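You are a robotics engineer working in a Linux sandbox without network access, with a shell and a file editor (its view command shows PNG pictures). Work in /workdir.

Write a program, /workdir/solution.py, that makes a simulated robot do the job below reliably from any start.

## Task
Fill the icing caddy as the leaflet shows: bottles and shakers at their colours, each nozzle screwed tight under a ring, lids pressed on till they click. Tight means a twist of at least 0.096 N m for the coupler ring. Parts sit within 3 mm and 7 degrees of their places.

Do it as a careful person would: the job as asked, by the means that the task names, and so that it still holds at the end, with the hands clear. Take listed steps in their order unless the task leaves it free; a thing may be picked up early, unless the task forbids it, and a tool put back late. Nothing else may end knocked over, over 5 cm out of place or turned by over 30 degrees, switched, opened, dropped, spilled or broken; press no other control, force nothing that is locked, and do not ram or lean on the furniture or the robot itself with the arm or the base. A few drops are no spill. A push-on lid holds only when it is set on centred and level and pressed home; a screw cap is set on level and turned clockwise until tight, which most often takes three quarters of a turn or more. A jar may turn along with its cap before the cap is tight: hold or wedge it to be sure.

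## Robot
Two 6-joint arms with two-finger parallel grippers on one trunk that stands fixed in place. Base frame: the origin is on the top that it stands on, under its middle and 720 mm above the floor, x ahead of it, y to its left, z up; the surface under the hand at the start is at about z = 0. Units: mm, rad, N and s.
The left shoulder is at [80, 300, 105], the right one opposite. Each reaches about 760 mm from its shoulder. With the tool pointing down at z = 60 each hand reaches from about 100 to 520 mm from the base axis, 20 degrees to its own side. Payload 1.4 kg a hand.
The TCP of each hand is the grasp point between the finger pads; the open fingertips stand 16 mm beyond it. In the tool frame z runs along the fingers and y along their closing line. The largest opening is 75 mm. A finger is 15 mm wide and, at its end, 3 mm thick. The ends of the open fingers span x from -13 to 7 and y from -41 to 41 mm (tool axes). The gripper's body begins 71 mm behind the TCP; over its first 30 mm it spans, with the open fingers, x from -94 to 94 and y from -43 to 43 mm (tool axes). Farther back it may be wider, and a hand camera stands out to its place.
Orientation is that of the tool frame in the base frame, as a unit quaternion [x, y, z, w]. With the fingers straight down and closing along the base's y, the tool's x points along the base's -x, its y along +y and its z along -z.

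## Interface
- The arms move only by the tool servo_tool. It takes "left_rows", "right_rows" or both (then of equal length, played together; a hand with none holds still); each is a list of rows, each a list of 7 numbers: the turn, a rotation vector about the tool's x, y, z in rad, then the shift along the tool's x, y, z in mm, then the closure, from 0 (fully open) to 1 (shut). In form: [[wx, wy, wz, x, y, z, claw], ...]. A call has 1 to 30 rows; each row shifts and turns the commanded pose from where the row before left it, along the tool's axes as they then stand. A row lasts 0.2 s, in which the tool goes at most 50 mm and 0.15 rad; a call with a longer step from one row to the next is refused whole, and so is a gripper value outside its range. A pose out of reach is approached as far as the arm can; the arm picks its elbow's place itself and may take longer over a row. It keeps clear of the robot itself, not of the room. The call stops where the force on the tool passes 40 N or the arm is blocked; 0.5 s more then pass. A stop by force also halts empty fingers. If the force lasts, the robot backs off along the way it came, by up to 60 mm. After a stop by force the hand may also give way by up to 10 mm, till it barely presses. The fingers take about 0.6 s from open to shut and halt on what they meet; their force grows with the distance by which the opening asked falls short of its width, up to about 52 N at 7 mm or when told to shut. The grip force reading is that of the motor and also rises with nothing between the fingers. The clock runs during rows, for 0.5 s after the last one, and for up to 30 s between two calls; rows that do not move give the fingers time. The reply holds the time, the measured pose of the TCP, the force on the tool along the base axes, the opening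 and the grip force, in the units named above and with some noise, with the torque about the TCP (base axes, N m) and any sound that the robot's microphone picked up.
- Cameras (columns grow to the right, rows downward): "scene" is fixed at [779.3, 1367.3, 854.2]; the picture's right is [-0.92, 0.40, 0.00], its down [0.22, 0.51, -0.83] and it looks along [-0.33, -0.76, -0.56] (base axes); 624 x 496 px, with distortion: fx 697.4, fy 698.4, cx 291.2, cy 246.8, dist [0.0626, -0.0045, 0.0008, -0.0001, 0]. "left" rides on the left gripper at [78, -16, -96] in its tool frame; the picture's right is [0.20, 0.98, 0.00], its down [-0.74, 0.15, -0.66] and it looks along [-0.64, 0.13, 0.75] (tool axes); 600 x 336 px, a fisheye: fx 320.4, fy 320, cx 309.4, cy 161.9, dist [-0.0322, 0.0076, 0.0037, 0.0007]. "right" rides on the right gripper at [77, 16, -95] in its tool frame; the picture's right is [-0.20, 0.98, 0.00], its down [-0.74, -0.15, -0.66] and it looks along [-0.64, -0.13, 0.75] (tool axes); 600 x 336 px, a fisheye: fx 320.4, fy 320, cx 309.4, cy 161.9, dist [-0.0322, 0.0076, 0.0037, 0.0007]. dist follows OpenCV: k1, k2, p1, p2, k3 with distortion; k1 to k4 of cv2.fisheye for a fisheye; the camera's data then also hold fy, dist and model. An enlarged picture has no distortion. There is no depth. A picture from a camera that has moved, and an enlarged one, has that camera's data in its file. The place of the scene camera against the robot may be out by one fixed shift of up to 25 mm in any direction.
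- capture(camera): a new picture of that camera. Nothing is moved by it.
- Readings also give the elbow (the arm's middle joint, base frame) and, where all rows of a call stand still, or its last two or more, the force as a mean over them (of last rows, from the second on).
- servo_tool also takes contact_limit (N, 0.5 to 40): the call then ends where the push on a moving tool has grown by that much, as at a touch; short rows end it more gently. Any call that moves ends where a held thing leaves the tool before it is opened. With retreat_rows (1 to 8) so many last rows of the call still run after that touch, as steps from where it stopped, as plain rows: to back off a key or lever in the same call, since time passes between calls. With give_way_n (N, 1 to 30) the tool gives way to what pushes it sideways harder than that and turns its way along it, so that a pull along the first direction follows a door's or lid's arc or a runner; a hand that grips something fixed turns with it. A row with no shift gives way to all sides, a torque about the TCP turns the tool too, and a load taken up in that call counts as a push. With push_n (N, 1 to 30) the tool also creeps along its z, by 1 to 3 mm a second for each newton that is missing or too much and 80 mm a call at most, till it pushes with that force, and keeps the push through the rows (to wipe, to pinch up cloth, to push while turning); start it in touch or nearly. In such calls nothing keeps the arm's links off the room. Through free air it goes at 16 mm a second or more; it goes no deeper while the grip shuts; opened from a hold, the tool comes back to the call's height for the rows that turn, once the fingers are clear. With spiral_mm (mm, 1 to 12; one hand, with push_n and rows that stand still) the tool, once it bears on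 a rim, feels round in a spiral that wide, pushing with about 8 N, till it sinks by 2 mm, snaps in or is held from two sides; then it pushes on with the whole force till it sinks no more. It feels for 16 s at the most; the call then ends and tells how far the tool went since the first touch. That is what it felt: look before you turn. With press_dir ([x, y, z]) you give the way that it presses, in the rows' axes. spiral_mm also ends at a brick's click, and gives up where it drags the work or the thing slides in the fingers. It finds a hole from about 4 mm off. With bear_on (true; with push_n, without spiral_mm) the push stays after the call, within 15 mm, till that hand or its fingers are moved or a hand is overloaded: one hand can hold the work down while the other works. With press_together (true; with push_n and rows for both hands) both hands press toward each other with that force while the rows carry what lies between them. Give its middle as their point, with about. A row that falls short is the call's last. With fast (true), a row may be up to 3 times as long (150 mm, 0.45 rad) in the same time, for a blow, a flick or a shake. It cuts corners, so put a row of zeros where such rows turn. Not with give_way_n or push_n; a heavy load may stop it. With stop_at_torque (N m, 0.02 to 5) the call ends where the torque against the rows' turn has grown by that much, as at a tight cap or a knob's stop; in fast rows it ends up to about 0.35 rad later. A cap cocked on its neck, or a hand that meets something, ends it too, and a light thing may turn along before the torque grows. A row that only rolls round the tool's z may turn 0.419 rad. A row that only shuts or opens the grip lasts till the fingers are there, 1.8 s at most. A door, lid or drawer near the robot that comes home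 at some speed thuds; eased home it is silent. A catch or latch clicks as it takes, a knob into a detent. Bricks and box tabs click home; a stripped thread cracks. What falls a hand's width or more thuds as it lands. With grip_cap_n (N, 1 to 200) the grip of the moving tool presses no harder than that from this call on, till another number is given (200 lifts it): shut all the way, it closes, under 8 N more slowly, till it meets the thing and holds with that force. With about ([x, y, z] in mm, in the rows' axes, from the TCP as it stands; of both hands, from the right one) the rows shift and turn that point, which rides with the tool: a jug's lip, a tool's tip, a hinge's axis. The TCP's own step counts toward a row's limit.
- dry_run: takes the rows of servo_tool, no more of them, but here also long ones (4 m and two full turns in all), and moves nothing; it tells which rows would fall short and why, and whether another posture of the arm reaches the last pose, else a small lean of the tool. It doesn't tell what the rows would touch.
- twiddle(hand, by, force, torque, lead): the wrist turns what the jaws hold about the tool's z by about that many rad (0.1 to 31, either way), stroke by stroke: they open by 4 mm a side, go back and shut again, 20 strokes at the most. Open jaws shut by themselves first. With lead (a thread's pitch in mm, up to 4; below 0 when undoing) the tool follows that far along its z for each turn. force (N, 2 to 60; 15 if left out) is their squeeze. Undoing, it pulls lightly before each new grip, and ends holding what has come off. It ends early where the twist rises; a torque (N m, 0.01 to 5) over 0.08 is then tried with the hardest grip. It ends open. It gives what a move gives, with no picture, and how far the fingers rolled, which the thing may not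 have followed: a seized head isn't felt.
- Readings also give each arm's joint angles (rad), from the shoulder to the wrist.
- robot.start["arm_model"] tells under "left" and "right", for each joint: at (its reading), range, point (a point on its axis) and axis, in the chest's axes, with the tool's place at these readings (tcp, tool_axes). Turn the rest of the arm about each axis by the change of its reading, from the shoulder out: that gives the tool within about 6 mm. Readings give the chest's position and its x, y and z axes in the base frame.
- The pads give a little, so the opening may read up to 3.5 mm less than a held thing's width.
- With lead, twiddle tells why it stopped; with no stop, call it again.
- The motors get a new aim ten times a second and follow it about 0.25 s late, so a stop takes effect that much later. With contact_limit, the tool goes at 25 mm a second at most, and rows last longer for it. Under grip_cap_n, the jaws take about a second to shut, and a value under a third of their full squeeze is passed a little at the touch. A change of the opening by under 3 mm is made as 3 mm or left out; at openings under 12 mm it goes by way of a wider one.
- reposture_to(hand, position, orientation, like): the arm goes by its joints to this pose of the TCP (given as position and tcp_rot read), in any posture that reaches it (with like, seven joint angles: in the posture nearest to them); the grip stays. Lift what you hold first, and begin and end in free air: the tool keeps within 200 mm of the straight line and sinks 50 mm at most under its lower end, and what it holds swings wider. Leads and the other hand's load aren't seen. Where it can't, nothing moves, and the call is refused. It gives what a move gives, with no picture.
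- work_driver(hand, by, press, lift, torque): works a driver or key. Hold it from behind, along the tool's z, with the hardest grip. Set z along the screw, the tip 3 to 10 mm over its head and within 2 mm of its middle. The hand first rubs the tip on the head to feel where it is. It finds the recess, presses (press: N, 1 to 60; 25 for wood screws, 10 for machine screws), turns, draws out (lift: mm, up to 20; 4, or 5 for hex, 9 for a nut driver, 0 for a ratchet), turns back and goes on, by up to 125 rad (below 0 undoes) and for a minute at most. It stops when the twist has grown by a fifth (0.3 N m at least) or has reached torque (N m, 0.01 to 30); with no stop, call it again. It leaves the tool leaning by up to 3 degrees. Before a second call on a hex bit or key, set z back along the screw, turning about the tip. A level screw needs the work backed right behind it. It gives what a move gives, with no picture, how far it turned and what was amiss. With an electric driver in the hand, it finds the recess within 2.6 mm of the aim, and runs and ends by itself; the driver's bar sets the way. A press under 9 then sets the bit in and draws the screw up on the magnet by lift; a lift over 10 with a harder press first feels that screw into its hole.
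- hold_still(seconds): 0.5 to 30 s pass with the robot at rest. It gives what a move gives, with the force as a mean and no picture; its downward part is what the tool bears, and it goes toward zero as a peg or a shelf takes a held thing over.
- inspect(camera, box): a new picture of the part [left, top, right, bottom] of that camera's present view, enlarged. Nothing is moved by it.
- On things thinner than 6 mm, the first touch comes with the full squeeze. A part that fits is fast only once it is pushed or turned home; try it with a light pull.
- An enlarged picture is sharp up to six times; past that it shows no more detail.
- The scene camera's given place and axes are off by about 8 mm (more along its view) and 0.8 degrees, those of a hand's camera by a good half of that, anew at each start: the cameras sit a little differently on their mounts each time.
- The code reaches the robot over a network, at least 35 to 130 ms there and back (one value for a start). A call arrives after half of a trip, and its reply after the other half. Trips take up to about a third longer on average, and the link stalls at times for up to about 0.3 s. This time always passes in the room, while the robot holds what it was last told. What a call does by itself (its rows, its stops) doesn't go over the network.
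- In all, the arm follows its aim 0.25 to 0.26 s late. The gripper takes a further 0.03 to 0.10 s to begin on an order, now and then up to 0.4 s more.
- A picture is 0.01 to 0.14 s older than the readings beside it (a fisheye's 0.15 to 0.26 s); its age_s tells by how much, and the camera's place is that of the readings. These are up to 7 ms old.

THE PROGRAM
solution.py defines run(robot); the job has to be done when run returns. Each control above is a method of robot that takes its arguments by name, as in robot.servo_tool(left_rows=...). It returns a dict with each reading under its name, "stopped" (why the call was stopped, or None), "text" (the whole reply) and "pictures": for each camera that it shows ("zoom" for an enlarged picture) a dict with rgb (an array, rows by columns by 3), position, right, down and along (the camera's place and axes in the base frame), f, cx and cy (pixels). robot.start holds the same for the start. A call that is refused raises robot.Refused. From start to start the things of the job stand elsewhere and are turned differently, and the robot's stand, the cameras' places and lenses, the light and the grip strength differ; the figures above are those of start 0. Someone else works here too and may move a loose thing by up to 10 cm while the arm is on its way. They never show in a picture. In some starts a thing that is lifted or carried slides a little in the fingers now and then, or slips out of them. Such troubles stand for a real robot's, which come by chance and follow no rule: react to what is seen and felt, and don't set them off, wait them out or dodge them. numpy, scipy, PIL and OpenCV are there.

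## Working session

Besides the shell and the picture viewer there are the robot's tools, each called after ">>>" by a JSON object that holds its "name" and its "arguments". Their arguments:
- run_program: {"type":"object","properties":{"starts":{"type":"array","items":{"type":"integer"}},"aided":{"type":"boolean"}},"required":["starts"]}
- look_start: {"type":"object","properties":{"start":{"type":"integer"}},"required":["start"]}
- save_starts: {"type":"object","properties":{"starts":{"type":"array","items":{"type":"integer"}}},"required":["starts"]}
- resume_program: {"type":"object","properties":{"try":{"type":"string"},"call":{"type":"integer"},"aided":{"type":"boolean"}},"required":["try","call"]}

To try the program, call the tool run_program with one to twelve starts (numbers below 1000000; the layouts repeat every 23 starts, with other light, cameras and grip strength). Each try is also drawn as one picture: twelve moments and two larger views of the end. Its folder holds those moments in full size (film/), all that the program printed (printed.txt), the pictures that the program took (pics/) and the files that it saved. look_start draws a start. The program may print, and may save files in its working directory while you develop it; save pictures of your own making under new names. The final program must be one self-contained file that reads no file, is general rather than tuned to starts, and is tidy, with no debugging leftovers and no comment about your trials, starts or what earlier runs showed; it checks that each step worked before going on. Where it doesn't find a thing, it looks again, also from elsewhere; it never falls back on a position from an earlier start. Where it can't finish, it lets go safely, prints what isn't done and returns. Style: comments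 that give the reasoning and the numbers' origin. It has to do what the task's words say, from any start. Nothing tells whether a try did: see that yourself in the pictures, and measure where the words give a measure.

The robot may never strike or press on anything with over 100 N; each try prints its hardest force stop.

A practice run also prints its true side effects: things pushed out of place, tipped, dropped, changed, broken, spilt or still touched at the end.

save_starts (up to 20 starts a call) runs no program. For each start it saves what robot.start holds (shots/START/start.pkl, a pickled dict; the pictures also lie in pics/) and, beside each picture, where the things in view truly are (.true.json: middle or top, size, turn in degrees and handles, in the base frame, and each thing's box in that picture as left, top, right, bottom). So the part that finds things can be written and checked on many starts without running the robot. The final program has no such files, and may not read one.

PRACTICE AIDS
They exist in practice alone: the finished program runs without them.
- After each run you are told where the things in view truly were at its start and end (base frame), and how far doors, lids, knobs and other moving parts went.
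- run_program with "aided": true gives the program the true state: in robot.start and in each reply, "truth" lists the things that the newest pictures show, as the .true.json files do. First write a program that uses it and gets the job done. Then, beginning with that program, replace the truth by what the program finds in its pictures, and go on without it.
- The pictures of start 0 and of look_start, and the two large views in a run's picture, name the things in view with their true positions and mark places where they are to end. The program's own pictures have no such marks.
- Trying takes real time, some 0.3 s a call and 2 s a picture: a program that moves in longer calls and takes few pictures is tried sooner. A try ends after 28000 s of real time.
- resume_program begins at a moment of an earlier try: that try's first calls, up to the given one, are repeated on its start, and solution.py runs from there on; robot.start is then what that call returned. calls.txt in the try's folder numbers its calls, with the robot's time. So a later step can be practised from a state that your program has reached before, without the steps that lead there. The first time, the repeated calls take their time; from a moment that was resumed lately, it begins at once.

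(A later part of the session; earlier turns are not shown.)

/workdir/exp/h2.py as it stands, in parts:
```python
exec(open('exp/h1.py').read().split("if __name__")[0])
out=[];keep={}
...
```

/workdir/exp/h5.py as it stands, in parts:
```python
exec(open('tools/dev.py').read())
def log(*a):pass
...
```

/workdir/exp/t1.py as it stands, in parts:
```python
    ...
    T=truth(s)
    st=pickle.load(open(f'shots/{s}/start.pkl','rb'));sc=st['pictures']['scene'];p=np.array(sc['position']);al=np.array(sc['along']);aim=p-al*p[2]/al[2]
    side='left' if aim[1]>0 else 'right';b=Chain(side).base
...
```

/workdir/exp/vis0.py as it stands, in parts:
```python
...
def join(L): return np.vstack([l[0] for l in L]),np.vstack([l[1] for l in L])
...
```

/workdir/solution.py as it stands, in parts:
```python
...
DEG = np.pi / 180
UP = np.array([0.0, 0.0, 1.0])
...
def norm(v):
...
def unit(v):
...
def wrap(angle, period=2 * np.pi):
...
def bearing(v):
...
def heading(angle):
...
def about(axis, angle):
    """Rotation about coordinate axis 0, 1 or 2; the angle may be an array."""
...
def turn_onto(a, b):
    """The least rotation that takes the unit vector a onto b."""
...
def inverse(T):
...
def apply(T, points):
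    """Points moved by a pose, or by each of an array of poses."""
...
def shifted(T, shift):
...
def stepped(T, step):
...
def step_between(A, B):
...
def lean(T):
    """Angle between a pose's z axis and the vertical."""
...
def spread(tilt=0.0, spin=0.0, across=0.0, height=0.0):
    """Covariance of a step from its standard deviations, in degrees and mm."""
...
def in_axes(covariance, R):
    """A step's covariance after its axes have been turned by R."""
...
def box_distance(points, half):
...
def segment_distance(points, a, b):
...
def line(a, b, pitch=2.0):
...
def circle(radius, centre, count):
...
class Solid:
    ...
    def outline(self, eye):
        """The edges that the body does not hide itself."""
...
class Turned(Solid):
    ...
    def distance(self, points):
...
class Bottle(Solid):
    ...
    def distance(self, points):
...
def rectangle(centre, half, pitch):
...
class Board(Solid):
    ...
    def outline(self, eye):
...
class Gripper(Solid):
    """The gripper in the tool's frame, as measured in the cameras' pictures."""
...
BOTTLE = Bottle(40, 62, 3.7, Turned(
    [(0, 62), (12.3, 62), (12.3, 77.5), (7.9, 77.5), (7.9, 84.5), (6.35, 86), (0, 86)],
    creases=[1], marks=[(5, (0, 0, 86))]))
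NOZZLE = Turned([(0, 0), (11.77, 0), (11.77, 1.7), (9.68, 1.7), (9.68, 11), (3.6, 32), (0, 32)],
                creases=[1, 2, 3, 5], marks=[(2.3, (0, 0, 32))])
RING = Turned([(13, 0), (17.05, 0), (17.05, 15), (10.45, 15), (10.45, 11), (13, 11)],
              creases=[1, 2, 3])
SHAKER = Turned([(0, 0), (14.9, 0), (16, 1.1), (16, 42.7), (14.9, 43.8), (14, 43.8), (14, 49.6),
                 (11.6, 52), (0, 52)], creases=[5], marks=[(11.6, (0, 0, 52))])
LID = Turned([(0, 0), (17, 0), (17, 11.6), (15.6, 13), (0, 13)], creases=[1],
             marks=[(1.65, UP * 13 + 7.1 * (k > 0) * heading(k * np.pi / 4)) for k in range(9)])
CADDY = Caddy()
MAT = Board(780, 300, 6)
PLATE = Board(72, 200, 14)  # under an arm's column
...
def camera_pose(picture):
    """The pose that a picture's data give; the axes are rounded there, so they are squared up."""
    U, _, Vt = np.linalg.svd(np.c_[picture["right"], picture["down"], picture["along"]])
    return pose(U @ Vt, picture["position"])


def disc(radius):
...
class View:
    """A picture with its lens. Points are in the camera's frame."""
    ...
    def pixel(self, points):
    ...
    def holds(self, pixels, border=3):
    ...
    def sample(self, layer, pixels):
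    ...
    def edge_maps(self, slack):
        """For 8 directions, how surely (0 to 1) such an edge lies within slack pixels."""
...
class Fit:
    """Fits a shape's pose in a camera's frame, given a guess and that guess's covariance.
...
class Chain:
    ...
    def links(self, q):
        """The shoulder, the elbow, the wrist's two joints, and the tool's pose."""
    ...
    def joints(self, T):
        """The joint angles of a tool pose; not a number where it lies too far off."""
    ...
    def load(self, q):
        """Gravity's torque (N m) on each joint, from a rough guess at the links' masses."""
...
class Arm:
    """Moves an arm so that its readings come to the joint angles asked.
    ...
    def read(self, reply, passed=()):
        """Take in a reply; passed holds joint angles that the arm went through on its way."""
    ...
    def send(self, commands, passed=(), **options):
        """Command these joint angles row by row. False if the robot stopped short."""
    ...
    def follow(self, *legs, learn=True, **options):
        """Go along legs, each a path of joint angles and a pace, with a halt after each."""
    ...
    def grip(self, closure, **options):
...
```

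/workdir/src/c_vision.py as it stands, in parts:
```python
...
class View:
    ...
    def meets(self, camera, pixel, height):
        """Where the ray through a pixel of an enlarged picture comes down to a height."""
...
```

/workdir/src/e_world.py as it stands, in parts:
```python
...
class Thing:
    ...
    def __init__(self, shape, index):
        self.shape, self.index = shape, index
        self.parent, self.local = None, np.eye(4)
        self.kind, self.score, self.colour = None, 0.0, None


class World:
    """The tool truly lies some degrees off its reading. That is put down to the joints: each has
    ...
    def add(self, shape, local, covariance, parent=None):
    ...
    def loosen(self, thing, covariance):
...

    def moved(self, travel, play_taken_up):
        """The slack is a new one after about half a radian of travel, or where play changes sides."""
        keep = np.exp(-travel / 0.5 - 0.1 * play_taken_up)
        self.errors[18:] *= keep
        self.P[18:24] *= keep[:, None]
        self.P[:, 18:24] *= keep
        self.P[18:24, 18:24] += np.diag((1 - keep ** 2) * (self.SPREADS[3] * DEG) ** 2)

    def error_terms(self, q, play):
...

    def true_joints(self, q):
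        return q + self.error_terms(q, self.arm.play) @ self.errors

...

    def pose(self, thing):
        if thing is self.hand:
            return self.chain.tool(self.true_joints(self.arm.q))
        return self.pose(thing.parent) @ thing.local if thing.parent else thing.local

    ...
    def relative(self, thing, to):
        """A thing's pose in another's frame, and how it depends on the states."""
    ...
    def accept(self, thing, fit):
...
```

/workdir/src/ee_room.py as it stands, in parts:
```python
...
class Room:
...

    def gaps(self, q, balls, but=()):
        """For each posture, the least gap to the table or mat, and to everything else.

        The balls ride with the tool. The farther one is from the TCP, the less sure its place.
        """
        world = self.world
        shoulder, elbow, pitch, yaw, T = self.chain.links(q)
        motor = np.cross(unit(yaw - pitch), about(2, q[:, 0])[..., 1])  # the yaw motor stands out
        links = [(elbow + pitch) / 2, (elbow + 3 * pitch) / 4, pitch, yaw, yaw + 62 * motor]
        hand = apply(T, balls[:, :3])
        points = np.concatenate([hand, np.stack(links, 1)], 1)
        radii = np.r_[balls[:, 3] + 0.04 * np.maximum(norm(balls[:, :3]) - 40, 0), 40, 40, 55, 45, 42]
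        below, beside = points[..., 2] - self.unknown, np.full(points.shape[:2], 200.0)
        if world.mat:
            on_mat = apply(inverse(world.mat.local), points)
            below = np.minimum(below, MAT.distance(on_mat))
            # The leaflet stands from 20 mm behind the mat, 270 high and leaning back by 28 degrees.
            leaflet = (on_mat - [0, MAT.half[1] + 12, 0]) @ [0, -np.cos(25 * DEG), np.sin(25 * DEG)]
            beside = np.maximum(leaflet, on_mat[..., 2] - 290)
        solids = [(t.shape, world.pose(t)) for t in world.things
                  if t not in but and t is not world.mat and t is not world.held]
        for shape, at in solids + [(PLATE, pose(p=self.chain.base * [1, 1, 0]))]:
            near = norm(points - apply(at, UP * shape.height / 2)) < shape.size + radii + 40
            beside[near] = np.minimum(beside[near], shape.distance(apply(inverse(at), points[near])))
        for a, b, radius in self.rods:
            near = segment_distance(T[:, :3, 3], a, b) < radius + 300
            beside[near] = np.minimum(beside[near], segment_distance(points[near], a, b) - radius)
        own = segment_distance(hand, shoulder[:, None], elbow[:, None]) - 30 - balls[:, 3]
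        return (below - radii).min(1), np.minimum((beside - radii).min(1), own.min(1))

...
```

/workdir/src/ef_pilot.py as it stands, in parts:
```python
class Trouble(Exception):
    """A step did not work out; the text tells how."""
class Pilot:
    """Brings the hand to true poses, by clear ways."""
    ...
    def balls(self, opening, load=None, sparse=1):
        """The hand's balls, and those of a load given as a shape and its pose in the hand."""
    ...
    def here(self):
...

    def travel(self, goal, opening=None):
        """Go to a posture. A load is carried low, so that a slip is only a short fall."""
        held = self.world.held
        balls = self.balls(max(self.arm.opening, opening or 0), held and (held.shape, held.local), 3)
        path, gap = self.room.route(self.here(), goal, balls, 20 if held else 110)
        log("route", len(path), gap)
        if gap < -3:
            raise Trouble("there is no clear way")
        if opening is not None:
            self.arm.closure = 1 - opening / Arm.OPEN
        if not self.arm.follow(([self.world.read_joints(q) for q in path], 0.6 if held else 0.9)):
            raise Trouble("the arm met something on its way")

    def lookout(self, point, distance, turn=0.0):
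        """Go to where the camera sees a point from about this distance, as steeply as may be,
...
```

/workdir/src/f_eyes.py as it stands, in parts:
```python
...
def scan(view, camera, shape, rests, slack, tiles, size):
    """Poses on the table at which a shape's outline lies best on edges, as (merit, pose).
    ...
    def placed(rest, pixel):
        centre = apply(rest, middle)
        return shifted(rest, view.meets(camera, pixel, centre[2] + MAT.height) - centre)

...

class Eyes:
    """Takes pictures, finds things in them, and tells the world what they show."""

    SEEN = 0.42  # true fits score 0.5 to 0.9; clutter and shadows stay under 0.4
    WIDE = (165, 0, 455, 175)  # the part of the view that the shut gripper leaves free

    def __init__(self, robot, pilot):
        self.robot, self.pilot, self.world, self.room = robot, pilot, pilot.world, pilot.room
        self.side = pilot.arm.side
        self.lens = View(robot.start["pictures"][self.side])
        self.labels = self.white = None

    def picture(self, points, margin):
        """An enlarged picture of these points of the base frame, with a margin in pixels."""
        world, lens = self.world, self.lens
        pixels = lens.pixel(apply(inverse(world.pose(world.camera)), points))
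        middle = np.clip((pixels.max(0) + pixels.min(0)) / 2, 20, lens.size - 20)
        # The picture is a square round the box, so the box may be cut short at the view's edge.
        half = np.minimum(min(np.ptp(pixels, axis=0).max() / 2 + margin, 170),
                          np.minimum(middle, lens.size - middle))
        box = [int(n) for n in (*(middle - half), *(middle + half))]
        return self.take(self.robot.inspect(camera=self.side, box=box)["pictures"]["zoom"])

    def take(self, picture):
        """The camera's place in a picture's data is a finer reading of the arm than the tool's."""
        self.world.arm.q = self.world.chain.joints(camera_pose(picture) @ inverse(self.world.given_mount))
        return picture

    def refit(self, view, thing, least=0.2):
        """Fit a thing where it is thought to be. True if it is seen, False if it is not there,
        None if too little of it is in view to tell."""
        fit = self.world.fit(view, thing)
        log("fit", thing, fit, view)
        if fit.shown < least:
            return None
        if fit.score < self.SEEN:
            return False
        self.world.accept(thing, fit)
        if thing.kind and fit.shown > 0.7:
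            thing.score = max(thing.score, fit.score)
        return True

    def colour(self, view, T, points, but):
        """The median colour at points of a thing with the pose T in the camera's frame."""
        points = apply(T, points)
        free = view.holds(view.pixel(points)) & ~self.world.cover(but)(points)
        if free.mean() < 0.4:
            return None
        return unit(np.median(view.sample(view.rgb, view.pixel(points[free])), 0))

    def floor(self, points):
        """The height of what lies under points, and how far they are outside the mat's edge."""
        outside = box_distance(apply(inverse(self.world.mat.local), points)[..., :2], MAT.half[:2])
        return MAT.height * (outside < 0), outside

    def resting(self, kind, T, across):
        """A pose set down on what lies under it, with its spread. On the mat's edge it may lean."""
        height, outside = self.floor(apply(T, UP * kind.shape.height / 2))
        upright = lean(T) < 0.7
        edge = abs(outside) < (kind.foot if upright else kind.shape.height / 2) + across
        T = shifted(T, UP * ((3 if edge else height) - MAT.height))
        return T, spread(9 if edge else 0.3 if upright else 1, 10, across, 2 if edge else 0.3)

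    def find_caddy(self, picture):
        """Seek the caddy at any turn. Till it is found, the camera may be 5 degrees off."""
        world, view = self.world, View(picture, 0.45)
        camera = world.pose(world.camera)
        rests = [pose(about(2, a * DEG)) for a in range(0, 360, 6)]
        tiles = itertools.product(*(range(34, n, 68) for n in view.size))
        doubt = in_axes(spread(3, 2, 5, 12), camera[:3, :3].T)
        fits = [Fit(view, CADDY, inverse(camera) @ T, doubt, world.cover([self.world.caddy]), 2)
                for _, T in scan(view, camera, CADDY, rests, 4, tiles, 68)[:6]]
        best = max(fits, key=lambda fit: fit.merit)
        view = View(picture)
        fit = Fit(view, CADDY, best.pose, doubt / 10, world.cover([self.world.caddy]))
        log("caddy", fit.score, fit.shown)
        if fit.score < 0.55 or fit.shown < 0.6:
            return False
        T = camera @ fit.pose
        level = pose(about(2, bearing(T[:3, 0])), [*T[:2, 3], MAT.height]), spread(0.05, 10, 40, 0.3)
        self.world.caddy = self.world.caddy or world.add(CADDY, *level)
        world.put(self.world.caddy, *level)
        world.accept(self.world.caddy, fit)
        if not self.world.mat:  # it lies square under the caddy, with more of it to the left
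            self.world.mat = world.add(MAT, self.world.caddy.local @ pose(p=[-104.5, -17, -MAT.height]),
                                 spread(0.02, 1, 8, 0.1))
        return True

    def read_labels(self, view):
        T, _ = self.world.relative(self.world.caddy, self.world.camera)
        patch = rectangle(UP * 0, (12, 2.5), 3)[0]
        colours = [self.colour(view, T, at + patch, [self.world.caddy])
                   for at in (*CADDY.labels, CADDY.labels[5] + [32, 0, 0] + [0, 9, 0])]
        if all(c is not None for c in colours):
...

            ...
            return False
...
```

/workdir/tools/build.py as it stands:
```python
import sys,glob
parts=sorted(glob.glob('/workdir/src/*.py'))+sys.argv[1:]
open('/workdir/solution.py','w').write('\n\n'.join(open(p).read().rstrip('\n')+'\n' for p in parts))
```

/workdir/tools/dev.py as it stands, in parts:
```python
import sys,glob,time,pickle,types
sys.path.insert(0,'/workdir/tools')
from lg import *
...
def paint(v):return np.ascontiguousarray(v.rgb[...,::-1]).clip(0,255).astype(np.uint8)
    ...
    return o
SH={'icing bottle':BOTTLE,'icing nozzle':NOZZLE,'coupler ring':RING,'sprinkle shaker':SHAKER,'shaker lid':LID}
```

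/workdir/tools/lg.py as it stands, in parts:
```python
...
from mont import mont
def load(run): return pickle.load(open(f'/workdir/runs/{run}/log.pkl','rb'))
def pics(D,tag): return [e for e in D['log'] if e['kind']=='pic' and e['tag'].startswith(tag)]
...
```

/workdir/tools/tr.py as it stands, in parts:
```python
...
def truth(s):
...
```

```bash
cd /workdir && cat > src/bb_kinds.py <<'EOF'
def laid(shape, tilt, turn):
    """The pose of a shape that leans by tilt toward the bearing turn (degrees) and touches z = 0."""
    T = pose(about(2, turn * DEG) @ about(1, tilt * DEG))
    return shifted(T, -UP * apply(T, shape.skin)[:, 2].min())


class Band:
    """A belt round a part by which it is held, from the height low up.

    tools holds the tool's poses in the part's frame, by pitch and by spin about the part's axis.
    At a pitch of 0 the fingers point along that axis; at a positive one the camera is uppermost.
    """

    def __init__(self, width, low, bite, pitches, spins=24):
        self.width, self.pitches = width, np.array(pitches) * DEG
        # The axis crosses the pads bite mm behind their ends, which are 12.6 mm wide.
        middle = low + np.maximum(bite * np.cos(self.pitches), 0) + 6.3 * np.abs(np.sin(self.pitches))
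        R = about(1, np.pi + self.pitches)
        tools = pose(R, middle[:, None] * UP - R @ [0.5, 0, Gripper.TIP - bite])
        self.tools = pose(about(2, np.arange(spins) * 2 * np.pi / spins)) @ tools[:, None]


class Kind:
    """A kind of part: how many there are, how one may rest, and where it is held."""

    def __init__(self, name, shape, count, paint, bands, tilts, rights, turns=(0,)):
        self.name, self.shape, self.count, self.bands = name, shape, count, bands
        self.paint = circle(paint[0], UP * paint[1], 16)[0]  # points that show its colour
        self.tilts = tilts  # the leans at which it rests when it does not stand, in degrees
        self.rights = rights  # let go at this lean, half of that at which it tips, it stands up
        self.standing = [laid(shape, 0, turn) for turn in turns]
        self.fallen = [[laid(shape, tilt, turn) for turn in range(0, 360, 15 if tilt < 180 else 360)]
                       for tilt in tilts]


PITCHES = [0] + [side * p for p in (7, 14, *range(21, 120, 7)) for side in (-1, 1)]
BOTTLES = Kind("bottle", BOTTLE, 4, (17, 52), [Band(40, 38, 12, PITCHES, 4),
                                               Band(24.6, 64.5, 6, range(-70, 30, 7))],
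               [90], 8, range(0, 90, 15))
NOZZLES = Kind("nozzle", NOZZLE, 4, (3, 20), [Band(19.4, 3.8, 4.5, PITCHES)], [104.5], 25)
RINGS = Kind("ring", RING, 4, (14, 13), [Band(34.1, 3.5, 5, PITCHES + [140, -140])], [90, 180], 25)
SHAKERS = Kind("shaker", SHAKER, 3, (8, 34), [Band(32, 26, 6, PITCHES)], [90], 8)
LIDS = Kind("lid", LID, 3, (12, 11), [Band(34, 3, 5, PITCHES + [140, -140])], [90, 180], 25, (0, 22))
KINDS = (BOTTLES, NOZZLES, RINGS, SHAKERS, LIDS)
EOF
python3 - <<'EOF'
p='/workdir/src/f_eyes.py';s=open(p).read()
head=s[:s.index("class Eyes")]
head=head.replace("return shifted(rest, view.meets(camera, pixel, centre[2] + MAT.height) - centre)","return shifted(rest, view.meets(camera, pixel, centre[2] + MAT.height) - centre)")
body='''class Eyes:
    """Takes pictures, finds things in them, and tells the world what they show."""

    SEEN = 0.4  # true fits score 0.5 to 0.9; clutter and shadows stay under 0.35

    def __init__(self, robot, pilot):
        self.robot, self.pilot, self.world, self.room = robot, pilot, pilot.world, pilot.room
        self.side = pilot.arm.side
        self.lens = View(robot.start["pictures"][self.side])
        self.labels = self.white = None
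        self.random = np.random.default_rng(0)

    def picture(self, points, margin):
        """An enlarged picture of these points of the base frame, with a margin in pixels."""
        world, lens = self.world, self.lens
        pixels = lens.pixel(apply(inverse(world.pose(world.camera)), points))
        middle = np.clip((pixels.max(0) + pixels.min(0)) / 2, 20, lens.size - 20)
        # The picture is a square round the box, so the box may be cut short at the view's edge.
        half = np.minimum(min(np.ptp(pixels, axis=0).max() / 2 + margin, 170),
                          np.minimum(middle, lens.size - middle))
        box = [int(n) for n in (*(middle - half), *(middle + half))]
        picture = self.robot.inspect(camera=self.side, box=box)["pictures"]["zoom"]
        # The camera's place in a picture's data is a finer reading of the arm than the tool's.
        world.arm.q = world.chain.joints(camera_pose(picture) @ inverse(world.given_mount))
        return picture

    def refit(self, view, thing, least=0.15):
        """Fit a thing where it is thought to be. True if it is seen, False if it is not there,
        None if too little of it is in view to tell."""
        fit = self.world.fit(view, thing)
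        log("fit", thing, fit, view)
        if fit.shown < least:
            return None
        if fit.score >= self.SEEN:
            self.world.accept(thing, fit)
        return bool(fit.score >= self.SEEN)

    def look(self, *things, also=()):
        """Fit these things in one picture, which shows the points also besides the parts."""
        points = [apply(self.world.pose(t), t.shape.skin) for t in things if t.kind]
        view = View(self.picture(np.vstack([*points, *also]), 18))
        return [self.refit(view, thing, 0.15 if thing.kind else 0.05) for thing in things]

    def look_at_fingers(self):
        """Learn how the camera sits on the hand."""
        hand = self.world.hand
        hand.shape.opening = self.world.arm.opening
        picture = self.picture(apply(self.world.pose(hand), hand.shape.outline(UP)[0]), 10)
        return self.refit(View(picture), hand)

    def colour(self, view, T, points, but):
        """The median colour at points of a thing with the pose T in the camera's frame."""
        points = apply(T, points)
        free = view.holds(view.pixel(points)) & ~self.world.cover(but)(points)
        if free.mean() < 0.4:
            return None
        return unit(np.median(view.sample(view.rgb, view.pixel(points[free])), 0))

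    def find_caddy(self, points):
        """Seek the caddy round each of these points in turn, and read its labels."""
        world = self.world
        for point in points:
            if self.pilot.lookout(point, 430) and self.spot_caddy(self.picture([point], 170)):
                if self.labels is not None:
                    return
                point = world.caddy.local[:3, 3]
                for turn in (0, 2, 4):
                    if self.pilot.lookout(point, 380, turn) and self.read_labels():
                        return
        raise Trouble("the caddy is not to be seen")

    def spot_caddy(self, picture):
        """Seek the caddy at any turn. Till it is found, the camera may be 5 degrees off."""
        world, view = self.world, View(picture, 0.45)
        camera = world.pose(world.camera)
        rests = [pose(about(2, a * DEG)) for a in range(0, 360, 6)]
        tiles = itertools.product(*(range(34, n, 68) for n in view.size))
        doubt = in_axes(spread(3, 2, 5, 12), camera[:3, :3].T)
        cover = world.cover([t for t in world.things if t.parent or not t.kind])
        fits = [Fit(view, CADDY, inverse(camera) @ T, doubt, cover, 2)
                for _, T in scan(view, camera, CADDY, rests, 4, tiles, 68)]
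        fit = Fit(View(picture), CADDY, max(fits, key=lambda f: f.merit).pose, doubt / 10, cover)
        log("caddy", fit.score, fit.shown)
        if fit.score < 0.55 or fit.shown < 0.6:
            return False
        T = camera @ fit.pose
        level = pose(about(2, bearing(T[:3, 0])), [*T[:2, 3], MAT.height]), spread(0.05, 10, 40, 0.3)
        world.caddy = world.caddy or world.add(CADDY, *level)
        world.put(world.caddy, *level)
        world.accept(world.caddy, fit)
        if not world.mat:  # it lies square under the caddy, with more of it to the left
            world.mat = world.add(MAT, world.caddy.local @ pose(p=[-104.5, -17, -MAT.height]),
                                  spread(0.02, 1, 8, 0.1))
        return True

    def read_labels(self):
        """The seven labels' colours, and the caddy's own white beside them."""
        caddy = self.world.caddy
        view = View(self.picture(apply(caddy.local, CADDY.border[0]), 8))
        if self.refit(view, caddy):
            T, patch = self.world.relative(caddy, self.world.camera)[0], rectangle(UP * 0, (10, 2.5), 3)[0]
            colours = [self.colour(view, T, at + patch, [caddy])
                       for at in (*CADDY.labels, [32.5, -15, CADDY.height])]
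            if all(c is not None for c in colours):
                self.labels, self.white = np.array(colours[:7]), colours[7]
        return self.labels is not None

    def plausible(self, kind, colour):
        """Bottles and shakers have a label's colour, rings are as white as the caddy, lids teal."""
        if colour is None:
            return False
        if kind in (BOTTLES, SHAKERS):
            labels = self.labels[:4] if kind is BOTTLES else self.labels[4:]
            return norm(labels - colour).min() < 0.27
        red, green, _ = colour / self.white
        return {RINGS: norm(colour - self.white) < 0.13, LIDS: green > 1.15 * red,
                NOZZLES: green < 1.15 * red}[kind]

    def vacant(self, points):
        """Whether loose parts could lie at these points of the table."""
        world = self.world
        on_mat, from_base = apply(inverse(world.mat.local), points), points - world.chain.base * [1, 1, 0]
        return ((on_mat[..., 1] < MAT.half[1] + 60) & (MAT.distance(on_mat) < 300) & (norm(from_base) < 800)
                & (box_distance(from_base[..., :2], PLATE.half[:2]) > 0) & (norm(points[..., :2]) > 45)
                & (box_distance(apply(inverse(world.caddy.local), points)[..., :2], CADDY.half[:2]) > 0))

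    def in_sight(self, points):
        """Whether neither a thing nor the robot stands between the camera and these points."""
        world = self.world
        camera = world.pose(world.camera)
        sights = np.linspace(camera[:3, 3], points, 20)
        shoulder, elbow, *_ = world.chain.links(world.arm.q)
        gaps = [segment_distance(sights, a, b).min(0) - radius
                for a, b, radius in [*self.room.rods, (shoulder, elbow, 40)]]
        return (np.min(gaps, 0) > 0) & ~world.cover([world.mat])(apply(inverse(camera), points))

    def marks(self, view):
        """Points over the table round which edges run every way, the plainest first. Parts come
        to 0.065 and more on this measure, the grain of wood and of the picture to 0.04."""
        maps, camera = view.edge_maps(0), self.world.pose(self.world.camera)
        busy = np.min([cv2.GaussianBlur(a + b, (0, 0), 9) for a, b in zip(maps[::2], maps[1::2])], 0)
        rows, columns = np.nonzero((busy == cv2.dilate(busy, disc(12))) & (busy > 0.05))
        pixels = np.c_[columns, rows][np.argsort(-busy[rows, columns])]
        return [view.meets(camera, pixel, 20) for pixel in pixels]

    def unexplained(self, mark):
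        """Whether a mark is in the open, and not on or at the edge of something known."""
        return self.vacant(mark) and self.in_sight(mark + circle(4, UP * 0, 6)[0]).all() \\
            and self.room.free(mark - UP * 12) > 3

    def identify(self, picture, mark, tilts):
        """Add the part that lies at a mark, if there is one. Of the shapes that fit, the one
        that accounts for the most edge is taken. It may have fallen in one of so many ways."""
        world, fine, coarse = self.world, View(picture), View(picture, 0.45)
        camera = world.pose(world.camera)
        at = apply(inverse(camera), mark)
        guesses, found = [], []
        for kind in KINDS:
            size = int(1.7 * kind.shape.size * coarse.f[0] / at[2])
            for rests in [kind.standing] + kind.fallen[:tilts[kind]]:
                best = scan(coarse, camera, kind.shape, rests, 2 + size // 100, [coarse.pixel(at)], size)
                guesses += [(merit, kind, T) for merit, T in best[:2] if merit > 0.12]
        for _, kind, T in sorted(guesses, key=lambda guess: -guess[0])[:7]:
            if self.room.free(apply(T, UP * kind.shape.height / 2)) < 0.5 * kind.shape.radius:
                continue
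            T, doubt = world.resting(kind, T, 2)
            fit = Fit(fine, kind.shape, inverse(camera) @ T,
                      in_axes(doubt + spread(0.5, 0, 0, 3), camera[:3, :3].T), world.cover([]), 2)
            colour = self.colour(fine, fit.pose, kind.paint, [])
            log("guess", kind, fit, fine, colour)
            if fit.score > self.SEEN and fit.shown > 0.55 and self.plausible(kind, colour):
                found.append(((fit.score - 0.3) * len(fit.outline(fit.pose)[0]) ** 0.5, kind, T, doubt, fit, colour))
        if found:
            _, kind, T, doubt, fit, colour = max(found, key=lambda f: f[0])
            thing = world.add(kind.shape, T, doubt + spread(0, 0, 20, 0))
            thing.kind, thing.colour = kind, colour
            world.accept(thing, fit)
            log("found", thing, fit, fine)
        return bool(found)

    def survey(self, point, tilts):
        """From where the arm is, check on what is known round a point and seek what is not."""
        world, view = self.world, View(self.picture([point], 145))
        self.refit(view, world.caddy)
        self.refit(view, world.mat, 0.1)
        for thing in world.loose():
            if self.refit(view, thing, 0.7) is False and self.look(thing) == [False]:
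                world.things.remove(thing)
        tried, picture, centre = [], None, None
        for mark in self.marks(view):
            if self.unexplained(mark) and all(norm(mark - other) > 18 for other in tried):
                if picture is None or norm(mark - centre) > 30:
                    picture, centre = self.picture(circle(80, mark, 8)[0], 0), mark
                if not self.identify(picture, mark, tilts):
                    tried.append(mark)
        return view

    def search(self, kinds, near=None):
        """Look the table over till all parts of these kinds are known, beginning near a point
        or else on the mat. What a first round misses is sought from nearer and from aside."""
        world = self.world
        spots = apply(world.mat.local, list(itertools.product(range(-600, 601, 40), range(-420, 181, 40), [10])))
        spots = spots[self.vacant(spots)]
        far = MAT.distance(apply(inverse(world.mat.local), spots)) if near is None else norm(spots - near)
        close = norm(spots[:, None] - spots) < 140  # what one picture is sure to cover
        for again in range(3):
            # Rings, lids and bottles stand unless they were dropped; the others may lie anyway.
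            tilts = {kind: 2 if kind in kinds and (again or near is not None) else
                     int(kind in (NOZZLES, SHAKERS)) for kind in KINDS}
            unseen = np.exp(-np.maximum(far, 0) / 100)
            for _ in range(14):
                if all(len(world.all(kind)) >= kind.count for kind in kinds):
                    return True
                best = (close @ unseen).argmax()
                turn = self.random.uniform(0, 2 * np.pi) if again else 0
                if self.pilot.lookout(spots[best], 300 if again else 380, turn):
                    view = self.survey(spots[best], tilts)
                    pixels = view.pixel(apply(inverse(world.pose(world.camera)), spots))
                    unseen[view.holds(pixels, 35) & self.in_sight(spots)] = 0
                unseen[close[best]] *= 0.3
        return all(len(world.all(kind)) >= kind.count for kind in kinds)
'''
open(p,'w').write(head+body)

p='/workdir/src/e_world.py';s=open(p).read()
s=s.replace("self.kind, self.score, self.colour = None, 0.0, None","self.kind = self.colour = None")
s=s.replace('''    def moved(self, travel''','''    def all(self, kind):
        return [t for t in self.things if t.kind is kind]

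    def loose(self, kind=None):
        return [t for t in self.things if t.kind and not t.parent and kind in (None, t.kind)]

    def resting(self, kind, T, across):
        """A pose set down on what lies under it, with its spread. On the mat's edge it may lean."""
        under = apply(inverse(self.mat.local) @ T, kind.shape.skin)
        outside = box_distance(under[:, :2], MAT.half[:2])[under[:, 2] < under[:, 2].min() + 7]
        edge = outside.min() < across and outside.max() > -across
        floor = MAT.height * (0.5 if edge else outside.min() < 0)
        tilt = 9 if edge else 0.3 if lean(T) < 0.7 else 1
        return shifted(T, UP * (floor - under[:, 2].min())), spread(tilt, 10, across, 2 if edge else 0.3)

    def moved(self, travel''')
old=s[s.index("    def true_joints("):s.index("    def pose(self")]
s=s.replace(old,'''    def true_joints(self, q, play=None):
        return q + self.error_terms(q, self.arm.play if play is None else play) @ self.errors

    def read_joints(self, true, play=None):
        """The readings at which the joints truly have these angles."""
        return 2 * true - self.true_joints(true, play)

''')
open(p,'w').write(s)

p='/workdir/src/ee_room.py';s=open(p).read()
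s=s.replace('''    def gaps(self''','''    def free(self, points, but=()):
        """The distance from points to the nearest part or the caddy."""
        world = self.world
        return np.min([t.shape.distance(apply(inverse(world.pose(t)), points)) for t in world.things
                       if t not in but and t is not world.mat], 0)

    def gaps(self''')
open(p,'w').write(s)

p='/workdir/src/ef_pilot.py';s=open(p).read()
s=s.replace('''    def travel(self''','''    def reach(self, T):
        """The posture for a tool pose. The wrist cannot bend down far enough when it is high or
        far out; then the tool leans outward about the fingertips, as little as will do."""
        world, tips = self.world, apply(T, UP * Gripper.TIP)
        swing = about(2, bearing(tips - self.chain.base))
        R = swing @ about(1, -np.arange(0, 30, 0.25) * DEG) @ swing.T @ T[:3, :3]
        postures = self.chain.joints(pose(R, tips - R[..., 2] * Gripper.TIP))
        able = self.chain.leeway(postures - world.usual_error()) > 0.025
        if not able.any():
            raise Trouble("a pose is out of reach")
        return postures[able.argmax()]

    def move(self, *legs, **options):
        """Follow legs as the arm does, and notice if the load has been lost."""
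        arrived = self.arm.follow(*legs, **options)
        log("move", self.arm.reply, legs[-1][0][-1])
        held = self.world.held
        if held and self.arm.opening < 10:
            self.world.held = None
            self.world.things.remove(held)
            raise Trouble(f"a {held.kind.name} slipped out of the fingers")
        return arrived

    def straight(self, goal, pace, **options):
        """Take the tool along a straight line."""
        world, start = self.world, self.world.pose(self.world.hand)
        step = step_between(start, goal)
        shares = np.linspace(0, 1, int(norm(step[3:]) / 12) + 2)[1:]
        path = [self.reach(stepped(start, share * step)) for share in shares]
        play = np.clip(self.arm.play + 2 * (path[-1] - self.here()) / Arm.BACKLASH, -1, 1)
        return self.move(([world.read_joints(q, play) for q in path], pace), **options)

    def settle(self, goal, rise):
        """Come down on a pose with care. Each joint first draws back by more than its play, so
        that it comes in as it did the last time, and as it will go on."""
        q, above = self.reach(goal), self.reach(shifted(goal, UP * rise))
        way = np.where(np.abs(q - above) > 2e-4 * rise, np.sign(q - above), 1)
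        above -= way * np.maximum(Arm.BACKLASH + 0.003 - np.abs(q - above), 0)
        return self.move(([self.world.read_joints(above, way)], 0.3), ([self.world.read_joints(q, way)], 0.1))

    def travel(self''')
s=s.replace("if not self.arm.follow(([self.world","if not self.move(([self.world")
open(p,'w').write(s)
p='/workdir/src/e_world.py';s=open(p).read()
s=s.replace('''    def pose(self, thing):''','''    def usual_error(self):
        """The joints' errors in a usual working posture."""
        q = np.array([0, 0.5, 1.3, 1.3, 0, 0])
        return self.true_joints(q, 0 * q) - q

    def pose(self, thing):''')
open(p,'w').write(s)
EOF
cat > src/g_plan.py <<'EOF'
# ---------------------------------------------------------------------------------------------
# How to take a part and where to set it down
# ---------------------------------------------------------------------------------------------
def squared(kind, T):
    """The pose of a round part spun about its axis till its y is level."""
    if kind is BOTTLES or np.sin(lean(T)) < 0.05:
        return T
    return pose(about(2, bearing(T[:3, 2])) @ about(1, lean(T)), T[:3, 3])


class Planner:
    """A part goes straight to its place if one nearly upright grasp suits both ends. If it lies,
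    or is too far off for that, it is first set down on the mat, more than once if need be."""

    ROOM = 6.0  # mm between an open finger and the part: three times the arm's usual miss
    HALT = 6.0  # what a halt on the mat costs, against the costs of poor grasps

    def __init__(self, pilot):
        self.pilot, self.world, self.room, self.chain = pilot, pilot.world, pilot.room, pilot.chain

    def costs(self, tools, balls, but, rise=0.0):
        """How poor each tool pose is: infinite if it, or one so much higher, cannot be had."""
        error = self.world.usual_error()
        q = self.chain.joints(tools)
        leeway = np.minimum(self.chain.leeway(q - error),
                            self.chain.leeway(self.chain.joints(shifted(tools, UP * rise)) - error))
        able = (leeway > 0.035) & (tools[..., 2, 2] < -0.25)
        cost = np.full(able.shape, np.inf)
        if able.any():
            q, tools = q[able], tools[able]
            below, beside = self.room.gaps(q, balls, but)
            cost[able] = np.where(
                (below > 0.3) & (beside > 0.5),
                8 * np.exp(-beside / 4) + 3 * np.exp(-below / 1.5) + 0.1 / leeway[able]
                + 4 * (1 + tools[:, 2, 2]) + 6 * tools[:, 2, 1] ** 2 + 0.15 * q[:, 5] ** 2, np.inf)
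        return cost

    def grasps(self, thing, T, rise=0.0):
        """For each band and pitch, the cost and the tool's pose at the best spin, were the part at T."""
        costs, tools = [], []
        for band in thing.kind.bands:
            options = squared(thing.kind, T) @ band.tools
            cost = self.costs(options, self.pilot.balls(band.width + 2 * self.ROOM), [thing], rise)
            costs += list(cost.min(1))
            tools += [(band, row[i]) for row, i in zip(options, cost.argmin(1))]
        return np.array(costs), tools

    def halts(self, thing):
        """Poses at which the part could be let go on the mat, each with the one that it comes
        to rest in. They lie in the open, in easy reach, and near the part."""
        world, kind = self.world, thing.kind
        spots = apply(world.mat.local, list(itertools.product(
            range(-345, 346, 15), range(-105, 76, 15), [MAT.height])))
        free = np.minimum(self.room.free(spots + UP * 8, [thing]), 90)
        cost = (np.abs(norm(spots - self.chain.base) - 390) / 60 - free / 15 + 50 * (free < 35)
                + norm(spots - world.pose(thing)[:3, 3]) / 300)
        leans = [(0, 0)]
        if lean(world.pose(thing)) > 0.7:
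            leans += [(kind.rights, 0), (kind.tilts[0],) * 2]
        for _ in range(3):
            spot = spots[cost.argmin()]
            cost += 60 * (norm(spots - spot) < 70)
            outward = bearing(spot - self.chain.base) / DEG
            for (tilt, rest), turn in itertools.product(leans, range(0, 360, 30)):
                if tilt or not turn:
                    poses = [laid(kind.shape, a, outward + turn) for a in (tilt, rest)]
                    yield [shifted(T, spot - UP * 0 - apply(T, UP * kind.shape.height / 2) * [1, 1, 0]) for T in poses]

    def plan(self, thing, place, halting):
        """The cost, the band and tool pose to take the part with, and its first halt if any."""
        kind, T = thing.kind, self.world.pose(thing)
        pitches = np.abs(np.concatenate([band.pitches for band in kind.bands]))
        first = np.arange(len(pitches)) < len(kind.bands[0].pitches)
        last = self.grasps(thing, place.seat(self.world), place.entry + 3)[0]
        last = np.where(first & (pitches <= place.pitch), last, np.inf)
        now, tools = self.grasps(thing, T)
        if not halting:
            best = (now + last).argmin()
            return (now + last)[best], *tools[best], None
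        halts = list(self.halts(thing))
        put = np.array([self.grasps(thing, a)[0] for a, _ in halts])
        take = np.array([self.grasps(thing, b)[0] for _, b in halts])
        onward = (take + last).min(1)  # the cost from each halt to the end
        for _ in range(2):
            onward = np.minimum(onward, (take + (put + onward[:, None]).min(0)).min(1) + self.HALT)
        total = now + put + onward[:, None] + self.HALT
        halt, best = np.unravel_index(total.argmin(), total.shape)
        return total.min(), *tools[best], halts[halt][0]

    def delivery(self, thing, T, band, rise):
        """The held part's pose like T but for a spin about its axis, whichever suits the arm."""
        count = 4 if thing.kind is BOTTLES and (rise or lean(T) > 0.7) else 72
        poses = T @ pose(about(2, np.arange(count) * 2 * np.pi / count))
        cost = self.costs(poses @ inverse(thing.local), self.pilot.balls(band.width + 2 * self.ROOM), [thing], rise)
        if np.isinf(cost.min()):
            return None
        return poses[cost.argmin()]
EOF
cat > src/h_job.py <<'EOF'
# ---------------------------------------------------------------------------------------------
# The job
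# ---------------------------------------------------------------------------------------------
class Place:
    """Where a part is to end: at a point of the caddy, or of the part in the place under it.

    entry is how far above its seat the part first meets a rim, clear how far above it the part
    passes over everything there, and pitch the most that the tool may lean.
    """

    def __init__(self, name, kind, under, at, entry, clear, pitch, label=None):
        self.name, self.kind, self.under, self.at = name, kind, under, np.array(at, float)
        self.entry, self.clear, self.pitch, self.label = entry, clear, pitch * DEG, label
        self.part, self.done = None, False

    def support(self, world):
        return self.under.part if self.under else world.caddy

    def seat(self, world):
        return world.pose(self.support(world)) @ pose(p=self.at)


def leaflet():
    """The places in the order of the leaflet's steps."""
    depth = CADDY.height - CADDY.floor
    bottles = [Place(f"{colour} bottle", BOTTLES, None, at - UP * depth, depth, depth, 15, i)
               for i, (colour, at) in enumerate(zip(("pink", "blue", "green", "orange"), CADDY.squares))]
    shakers = [Place(f"{colour} shaker", SHAKERS, None, at - UP * depth, depth, depth, 15, i)
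               for i, (colour, at) in enumerate(zip(("red", "purple", "brown"), CADDY.rounds), 4)]
    nozzles = [Place(f"nozzle of the {b.name}", NOZZLES, b, UP * 77.5, 8.5, 8.5, 15) for b in bottles]
    rings = [Place(f"ring of the {b.name}", RINGS, b, UP * 68.2, 9.3, 41.3, 1) for b in bottles]
    lids = [Place(f"lid of the {s.name}", LIDS, s, UP * 43.8, 8.2, 8.2, 8) for s in shakers]
    return [bottles, nozzles, rings, shakers, lids]


class Job:
    SQUEEZE = 25  # N

    def __init__(self, robot):
        scene = robot.start["pictures"]["scene"]
        eye, along = np.array(scene["position"]), np.array(scene["along"])
        self.middle = eye - along * eye[2] / along[2]  # the scene camera is aimed at the work
        self.robot, self.arm = robot, Arm(robot, "left" if self.middle[1] > 0 else "right")
        self.world = World(self.arm, robot.start)
        self.room = Room(self.world, robot.start)
        self.pilot = Pilot(self.world, self.room)
        self.eyes, self.planner = Eyes(robot, self.pilot), Planner(self.pilot)
        self.steps = leaflet()

    def begin(self):
        arm, base = self.arm, self.arm.chain.base * [1, 1, 0]
        arm.follow(([[arm.q[0], -0.15, 1.5, 1.4, 0, 0]], 1))  # straight up and back from the start
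        self.eyes.look_at_fingers()
        self.eyes.find_caddy([base + 340 * heading(b * DEG) for b in (-25, 0, -55, 30, 60, -85)])
        self.room.unknown = 110
        self.eyes.search(KINDS)
        self.room.unknown = 0

    def choose(self, places):
        """The easiest next move toward filling one of these places."""
        kind = places[0].kind
        parts = self.world.loose(kind)
        if places[0].label is None:
            pairs = [(part, places[0]) for part in parts]
        else:
            apart = [[norm(part.colour - self.eyes.labels[place.label]) for place in places] for part in parts]
            pairs = [(parts[i], places[j]) for i, j in zip(*linear_sum_assignment(np.square(apart)))]
        plans = [(*self.planner.plan(part, place, False), part, place) for part, place in pairs]
        if min(plan[0] for plan in plans) > 2 * Planner.HALT:
            plans += [(*self.planner.plan(part, place, True), part, place) for part, place in pairs]
        cost, *plan = min(plans, key=lambda plan: plan[0])
        log("plan", cost, plan)
        if np.isinf(cost):
            raise Trouble(f"no {kind.name} can be reached")
        return plan

    def pick(self, thing, band, tool):
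        world, pilot, arm = self.world, self.pilot, self.arm
        T = world.pose(thing)
        grasp = inverse(T) @ tool
        top = apply(T, thing.shape.skin)[:, 2].max()
        rise = max(top + 16 - apply(tool, UP * Gripper.TIP)[2], 30)
        pilot.travel(pilot.reach(shifted(tool, UP * rise)), band.width + 2 * Planner.ROOM)
        world.loosen(thing, spread(0, 2, 2, 0))
        if self.eyes.look(thing) != [True]:
            world.things.remove(thing)
            raise Trouble(f"a {thing.kind.name} is no longer where it was")

        def wanted():
            now = world.pose(thing)
            if thing.kind is not BOTTLES:  # a round part's spin means nothing
                now = pose(turn_onto(T[:3, 2], now[:3, 2]) @ T[:3, :3], now[:3, 3])
            return now @ grasp

        pilot.straight(shifted(wanted(), UP * (rise - 12)), 0.3)
        pilot.straight(wanted(), 0.2)
        for _ in range(3):
            miss = step_between(wanted(), world.pose(world.hand))
            log("pickmiss", miss)
            if norm(miss[3:5]) < 1.8 and abs(miss[5]) < 1.3:
                break
            pilot.settle(wanted(), 5)
        arm.grip(1.0, grip_cap_n=self.SQUEEZE)
        log("grip", arm.reply)
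        if not -5 < arm.opening - band.width < 5:
            self.let_go(band, rise)
            world.things.remove(thing)
            raise Trouble(f"the fingers missed a {thing.kind.name}")
        # The pads centre the part between them and turn it square to them.
        held = world.relative(thing, world.hand)[0]
        pad = apply(inverse(held), UP * (Gripper.TIP - 5))[2] * UP
        R = turn_onto(held[:3, 2], unit(held[:3, 2] * [1, 0, 1])) @ held[:3, :3]
        if len(band.tools[0]) == 4:
            R = R @ about(2, wrap(bearing(R[1]), np.pi / 2))
        world.put(thing, pose(R, apply(held, pad) * [1, 0, 1] - R @ pad),
                  np.diag(np.square([0.6 * DEG, 2 * DEG, 1 * DEG, 1.2, 0.3, 1.0])), world.hand)
        world.held = thing
        pilot.straight(shifted(world.pose(world.hand), UP * 20), 0.25)
        self.check_hold(thing)

    def check_hold(self, thing, *others, also=()):
        """See how the part sits in the fingers; it may have slid along the pads or pivoted."""
        world = self.world
        for slid in (0.3, 4):
            world.loosen(thing, np.diag(np.square([0, slid * 2 * DEG, 0, slid, 0, slid])))
            seen = self.eyes.look(thing, *others, also=also)
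            if seen[0]:
                return seen
        raise Trouble(f"the {thing.kind.name} is not to be seen in the fingers")

    def let_go(self, band, rise):
        """Ease the push, open, and rise straight up."""
        arm, world = self.arm, self.world
        arm.send([arm.q + arm.offset])
        world.held = None
        arm.grip(1 - min(band.width + 2 * Planner.ROOM, Arm.OPEN) / Arm.OPEN)
        self.pilot.straight(shifted(world.pose(world.hand), UP * rise), 0.3)

    def rise_over(self, thing):
        """How far the hand has to rise for its fingertips to be clear of a part."""
        world = self.world
        top = apply(world.pose(thing), thing.shape.skin)[:, 2].max()
        return max(top + 14 - apply(world.pose(world.hand), UP * Gripper.TIP)[2], 25)

    def set_down(self, thing, band, T):
        """Set the held part down on the mat."""
        world, pilot = self.world, self.pilot
        T = self.planner.delivery(thing, T, band, 0)
        if T is None:
            raise Trouble(f"the {thing.kind.name} cannot be set down as it is held")
        pilot.travel(pilot.reach(shifted(T, UP * 22) @ inverse(thing.local)))
        self.check_hold(thing)
        pilot.straight(shifted(T, UP * 6) @ inverse(thing.local), 0.2)
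        pilot.straight(shifted(T, UP * -2.5) @ inverse(thing.local), 0.1, learn=False)
        T, rise = world.pose(thing), self.rise_over(thing)
        log("down", T)
        if lean(T) < 0.7:
            T = pose(turn_onto(T[:3, 2], UP) @ T[:3, :3], T[:3, 3])
        world.put(thing, *world.resting(thing.kind, T, 4))
        self.let_go(band, rise)
        if self.eyes.look(thing) != [True]:
            world.things.remove(thing)

    def insert(self, thing, band, place):
        """Bring the held part over its place, and lower it in."""
        world, pilot = self.world, self.pilot
        support = place.support(world)
        T = self.planner.delivery(thing, place.seat(world), band, place.entry + 3)
        if T is None:
            raise Trouble(f"the {place.name} cannot be put in as it is held")
        spin = inverse(place.seat(world)) @ T

        def tool(height):
            return shifted(place.seat(world), UP * height) @ spin @ inverse(thing.local)

        def miss():
            return step_between(place.seat(world) @ spin, world.pose(thing))

        def look():
            world.loosen(support, spread(0, 0.1, 0.2, 0) if support.kind is None else spread(0.2, 0.2, 0.2, 0))
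            ring = circle(45 if support.kind is None else 25, place.seat(world)[:3, 3] + UP * place.entry, 8)[0]
            if not self.check_hold(thing, support, also=[ring])[1]:
                raise Trouble(f"the place of the {place.name} is not to be seen")

        pilot.travel(pilot.reach(tool(place.clear + 16)))
        look()
        if place.clear > place.entry:
            pilot.straight(tool(place.clear + 3), 0.2)
            pilot.straight(tool(place.entry + 14), 0.15)
        for _ in range(4):
            for _ in range(4):
                pilot.settle(tool(place.entry + 5), 5)
                look()
                log("hover", miss())
                if norm(miss()[3:5]) < 0.9:
                    break
            pilot.straight(tool(-4), 0.08, learn=False)
            log("pushed", miss(), self.arm.reply)
            if miss()[5] < place.entry - 4:
                look()
                log("seated", miss())
                return spin
            pilot.straight(tool(place.entry + 8), 0.2, learn=False)
            look()
        raise Trouble(f"the {place.name} does not go in")

    def fill(self, places):
        world = self.world
        band, tool, halt, thing, place = self.choose(places)
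        self.pick(thing, band, tool)
        if halt is not None:
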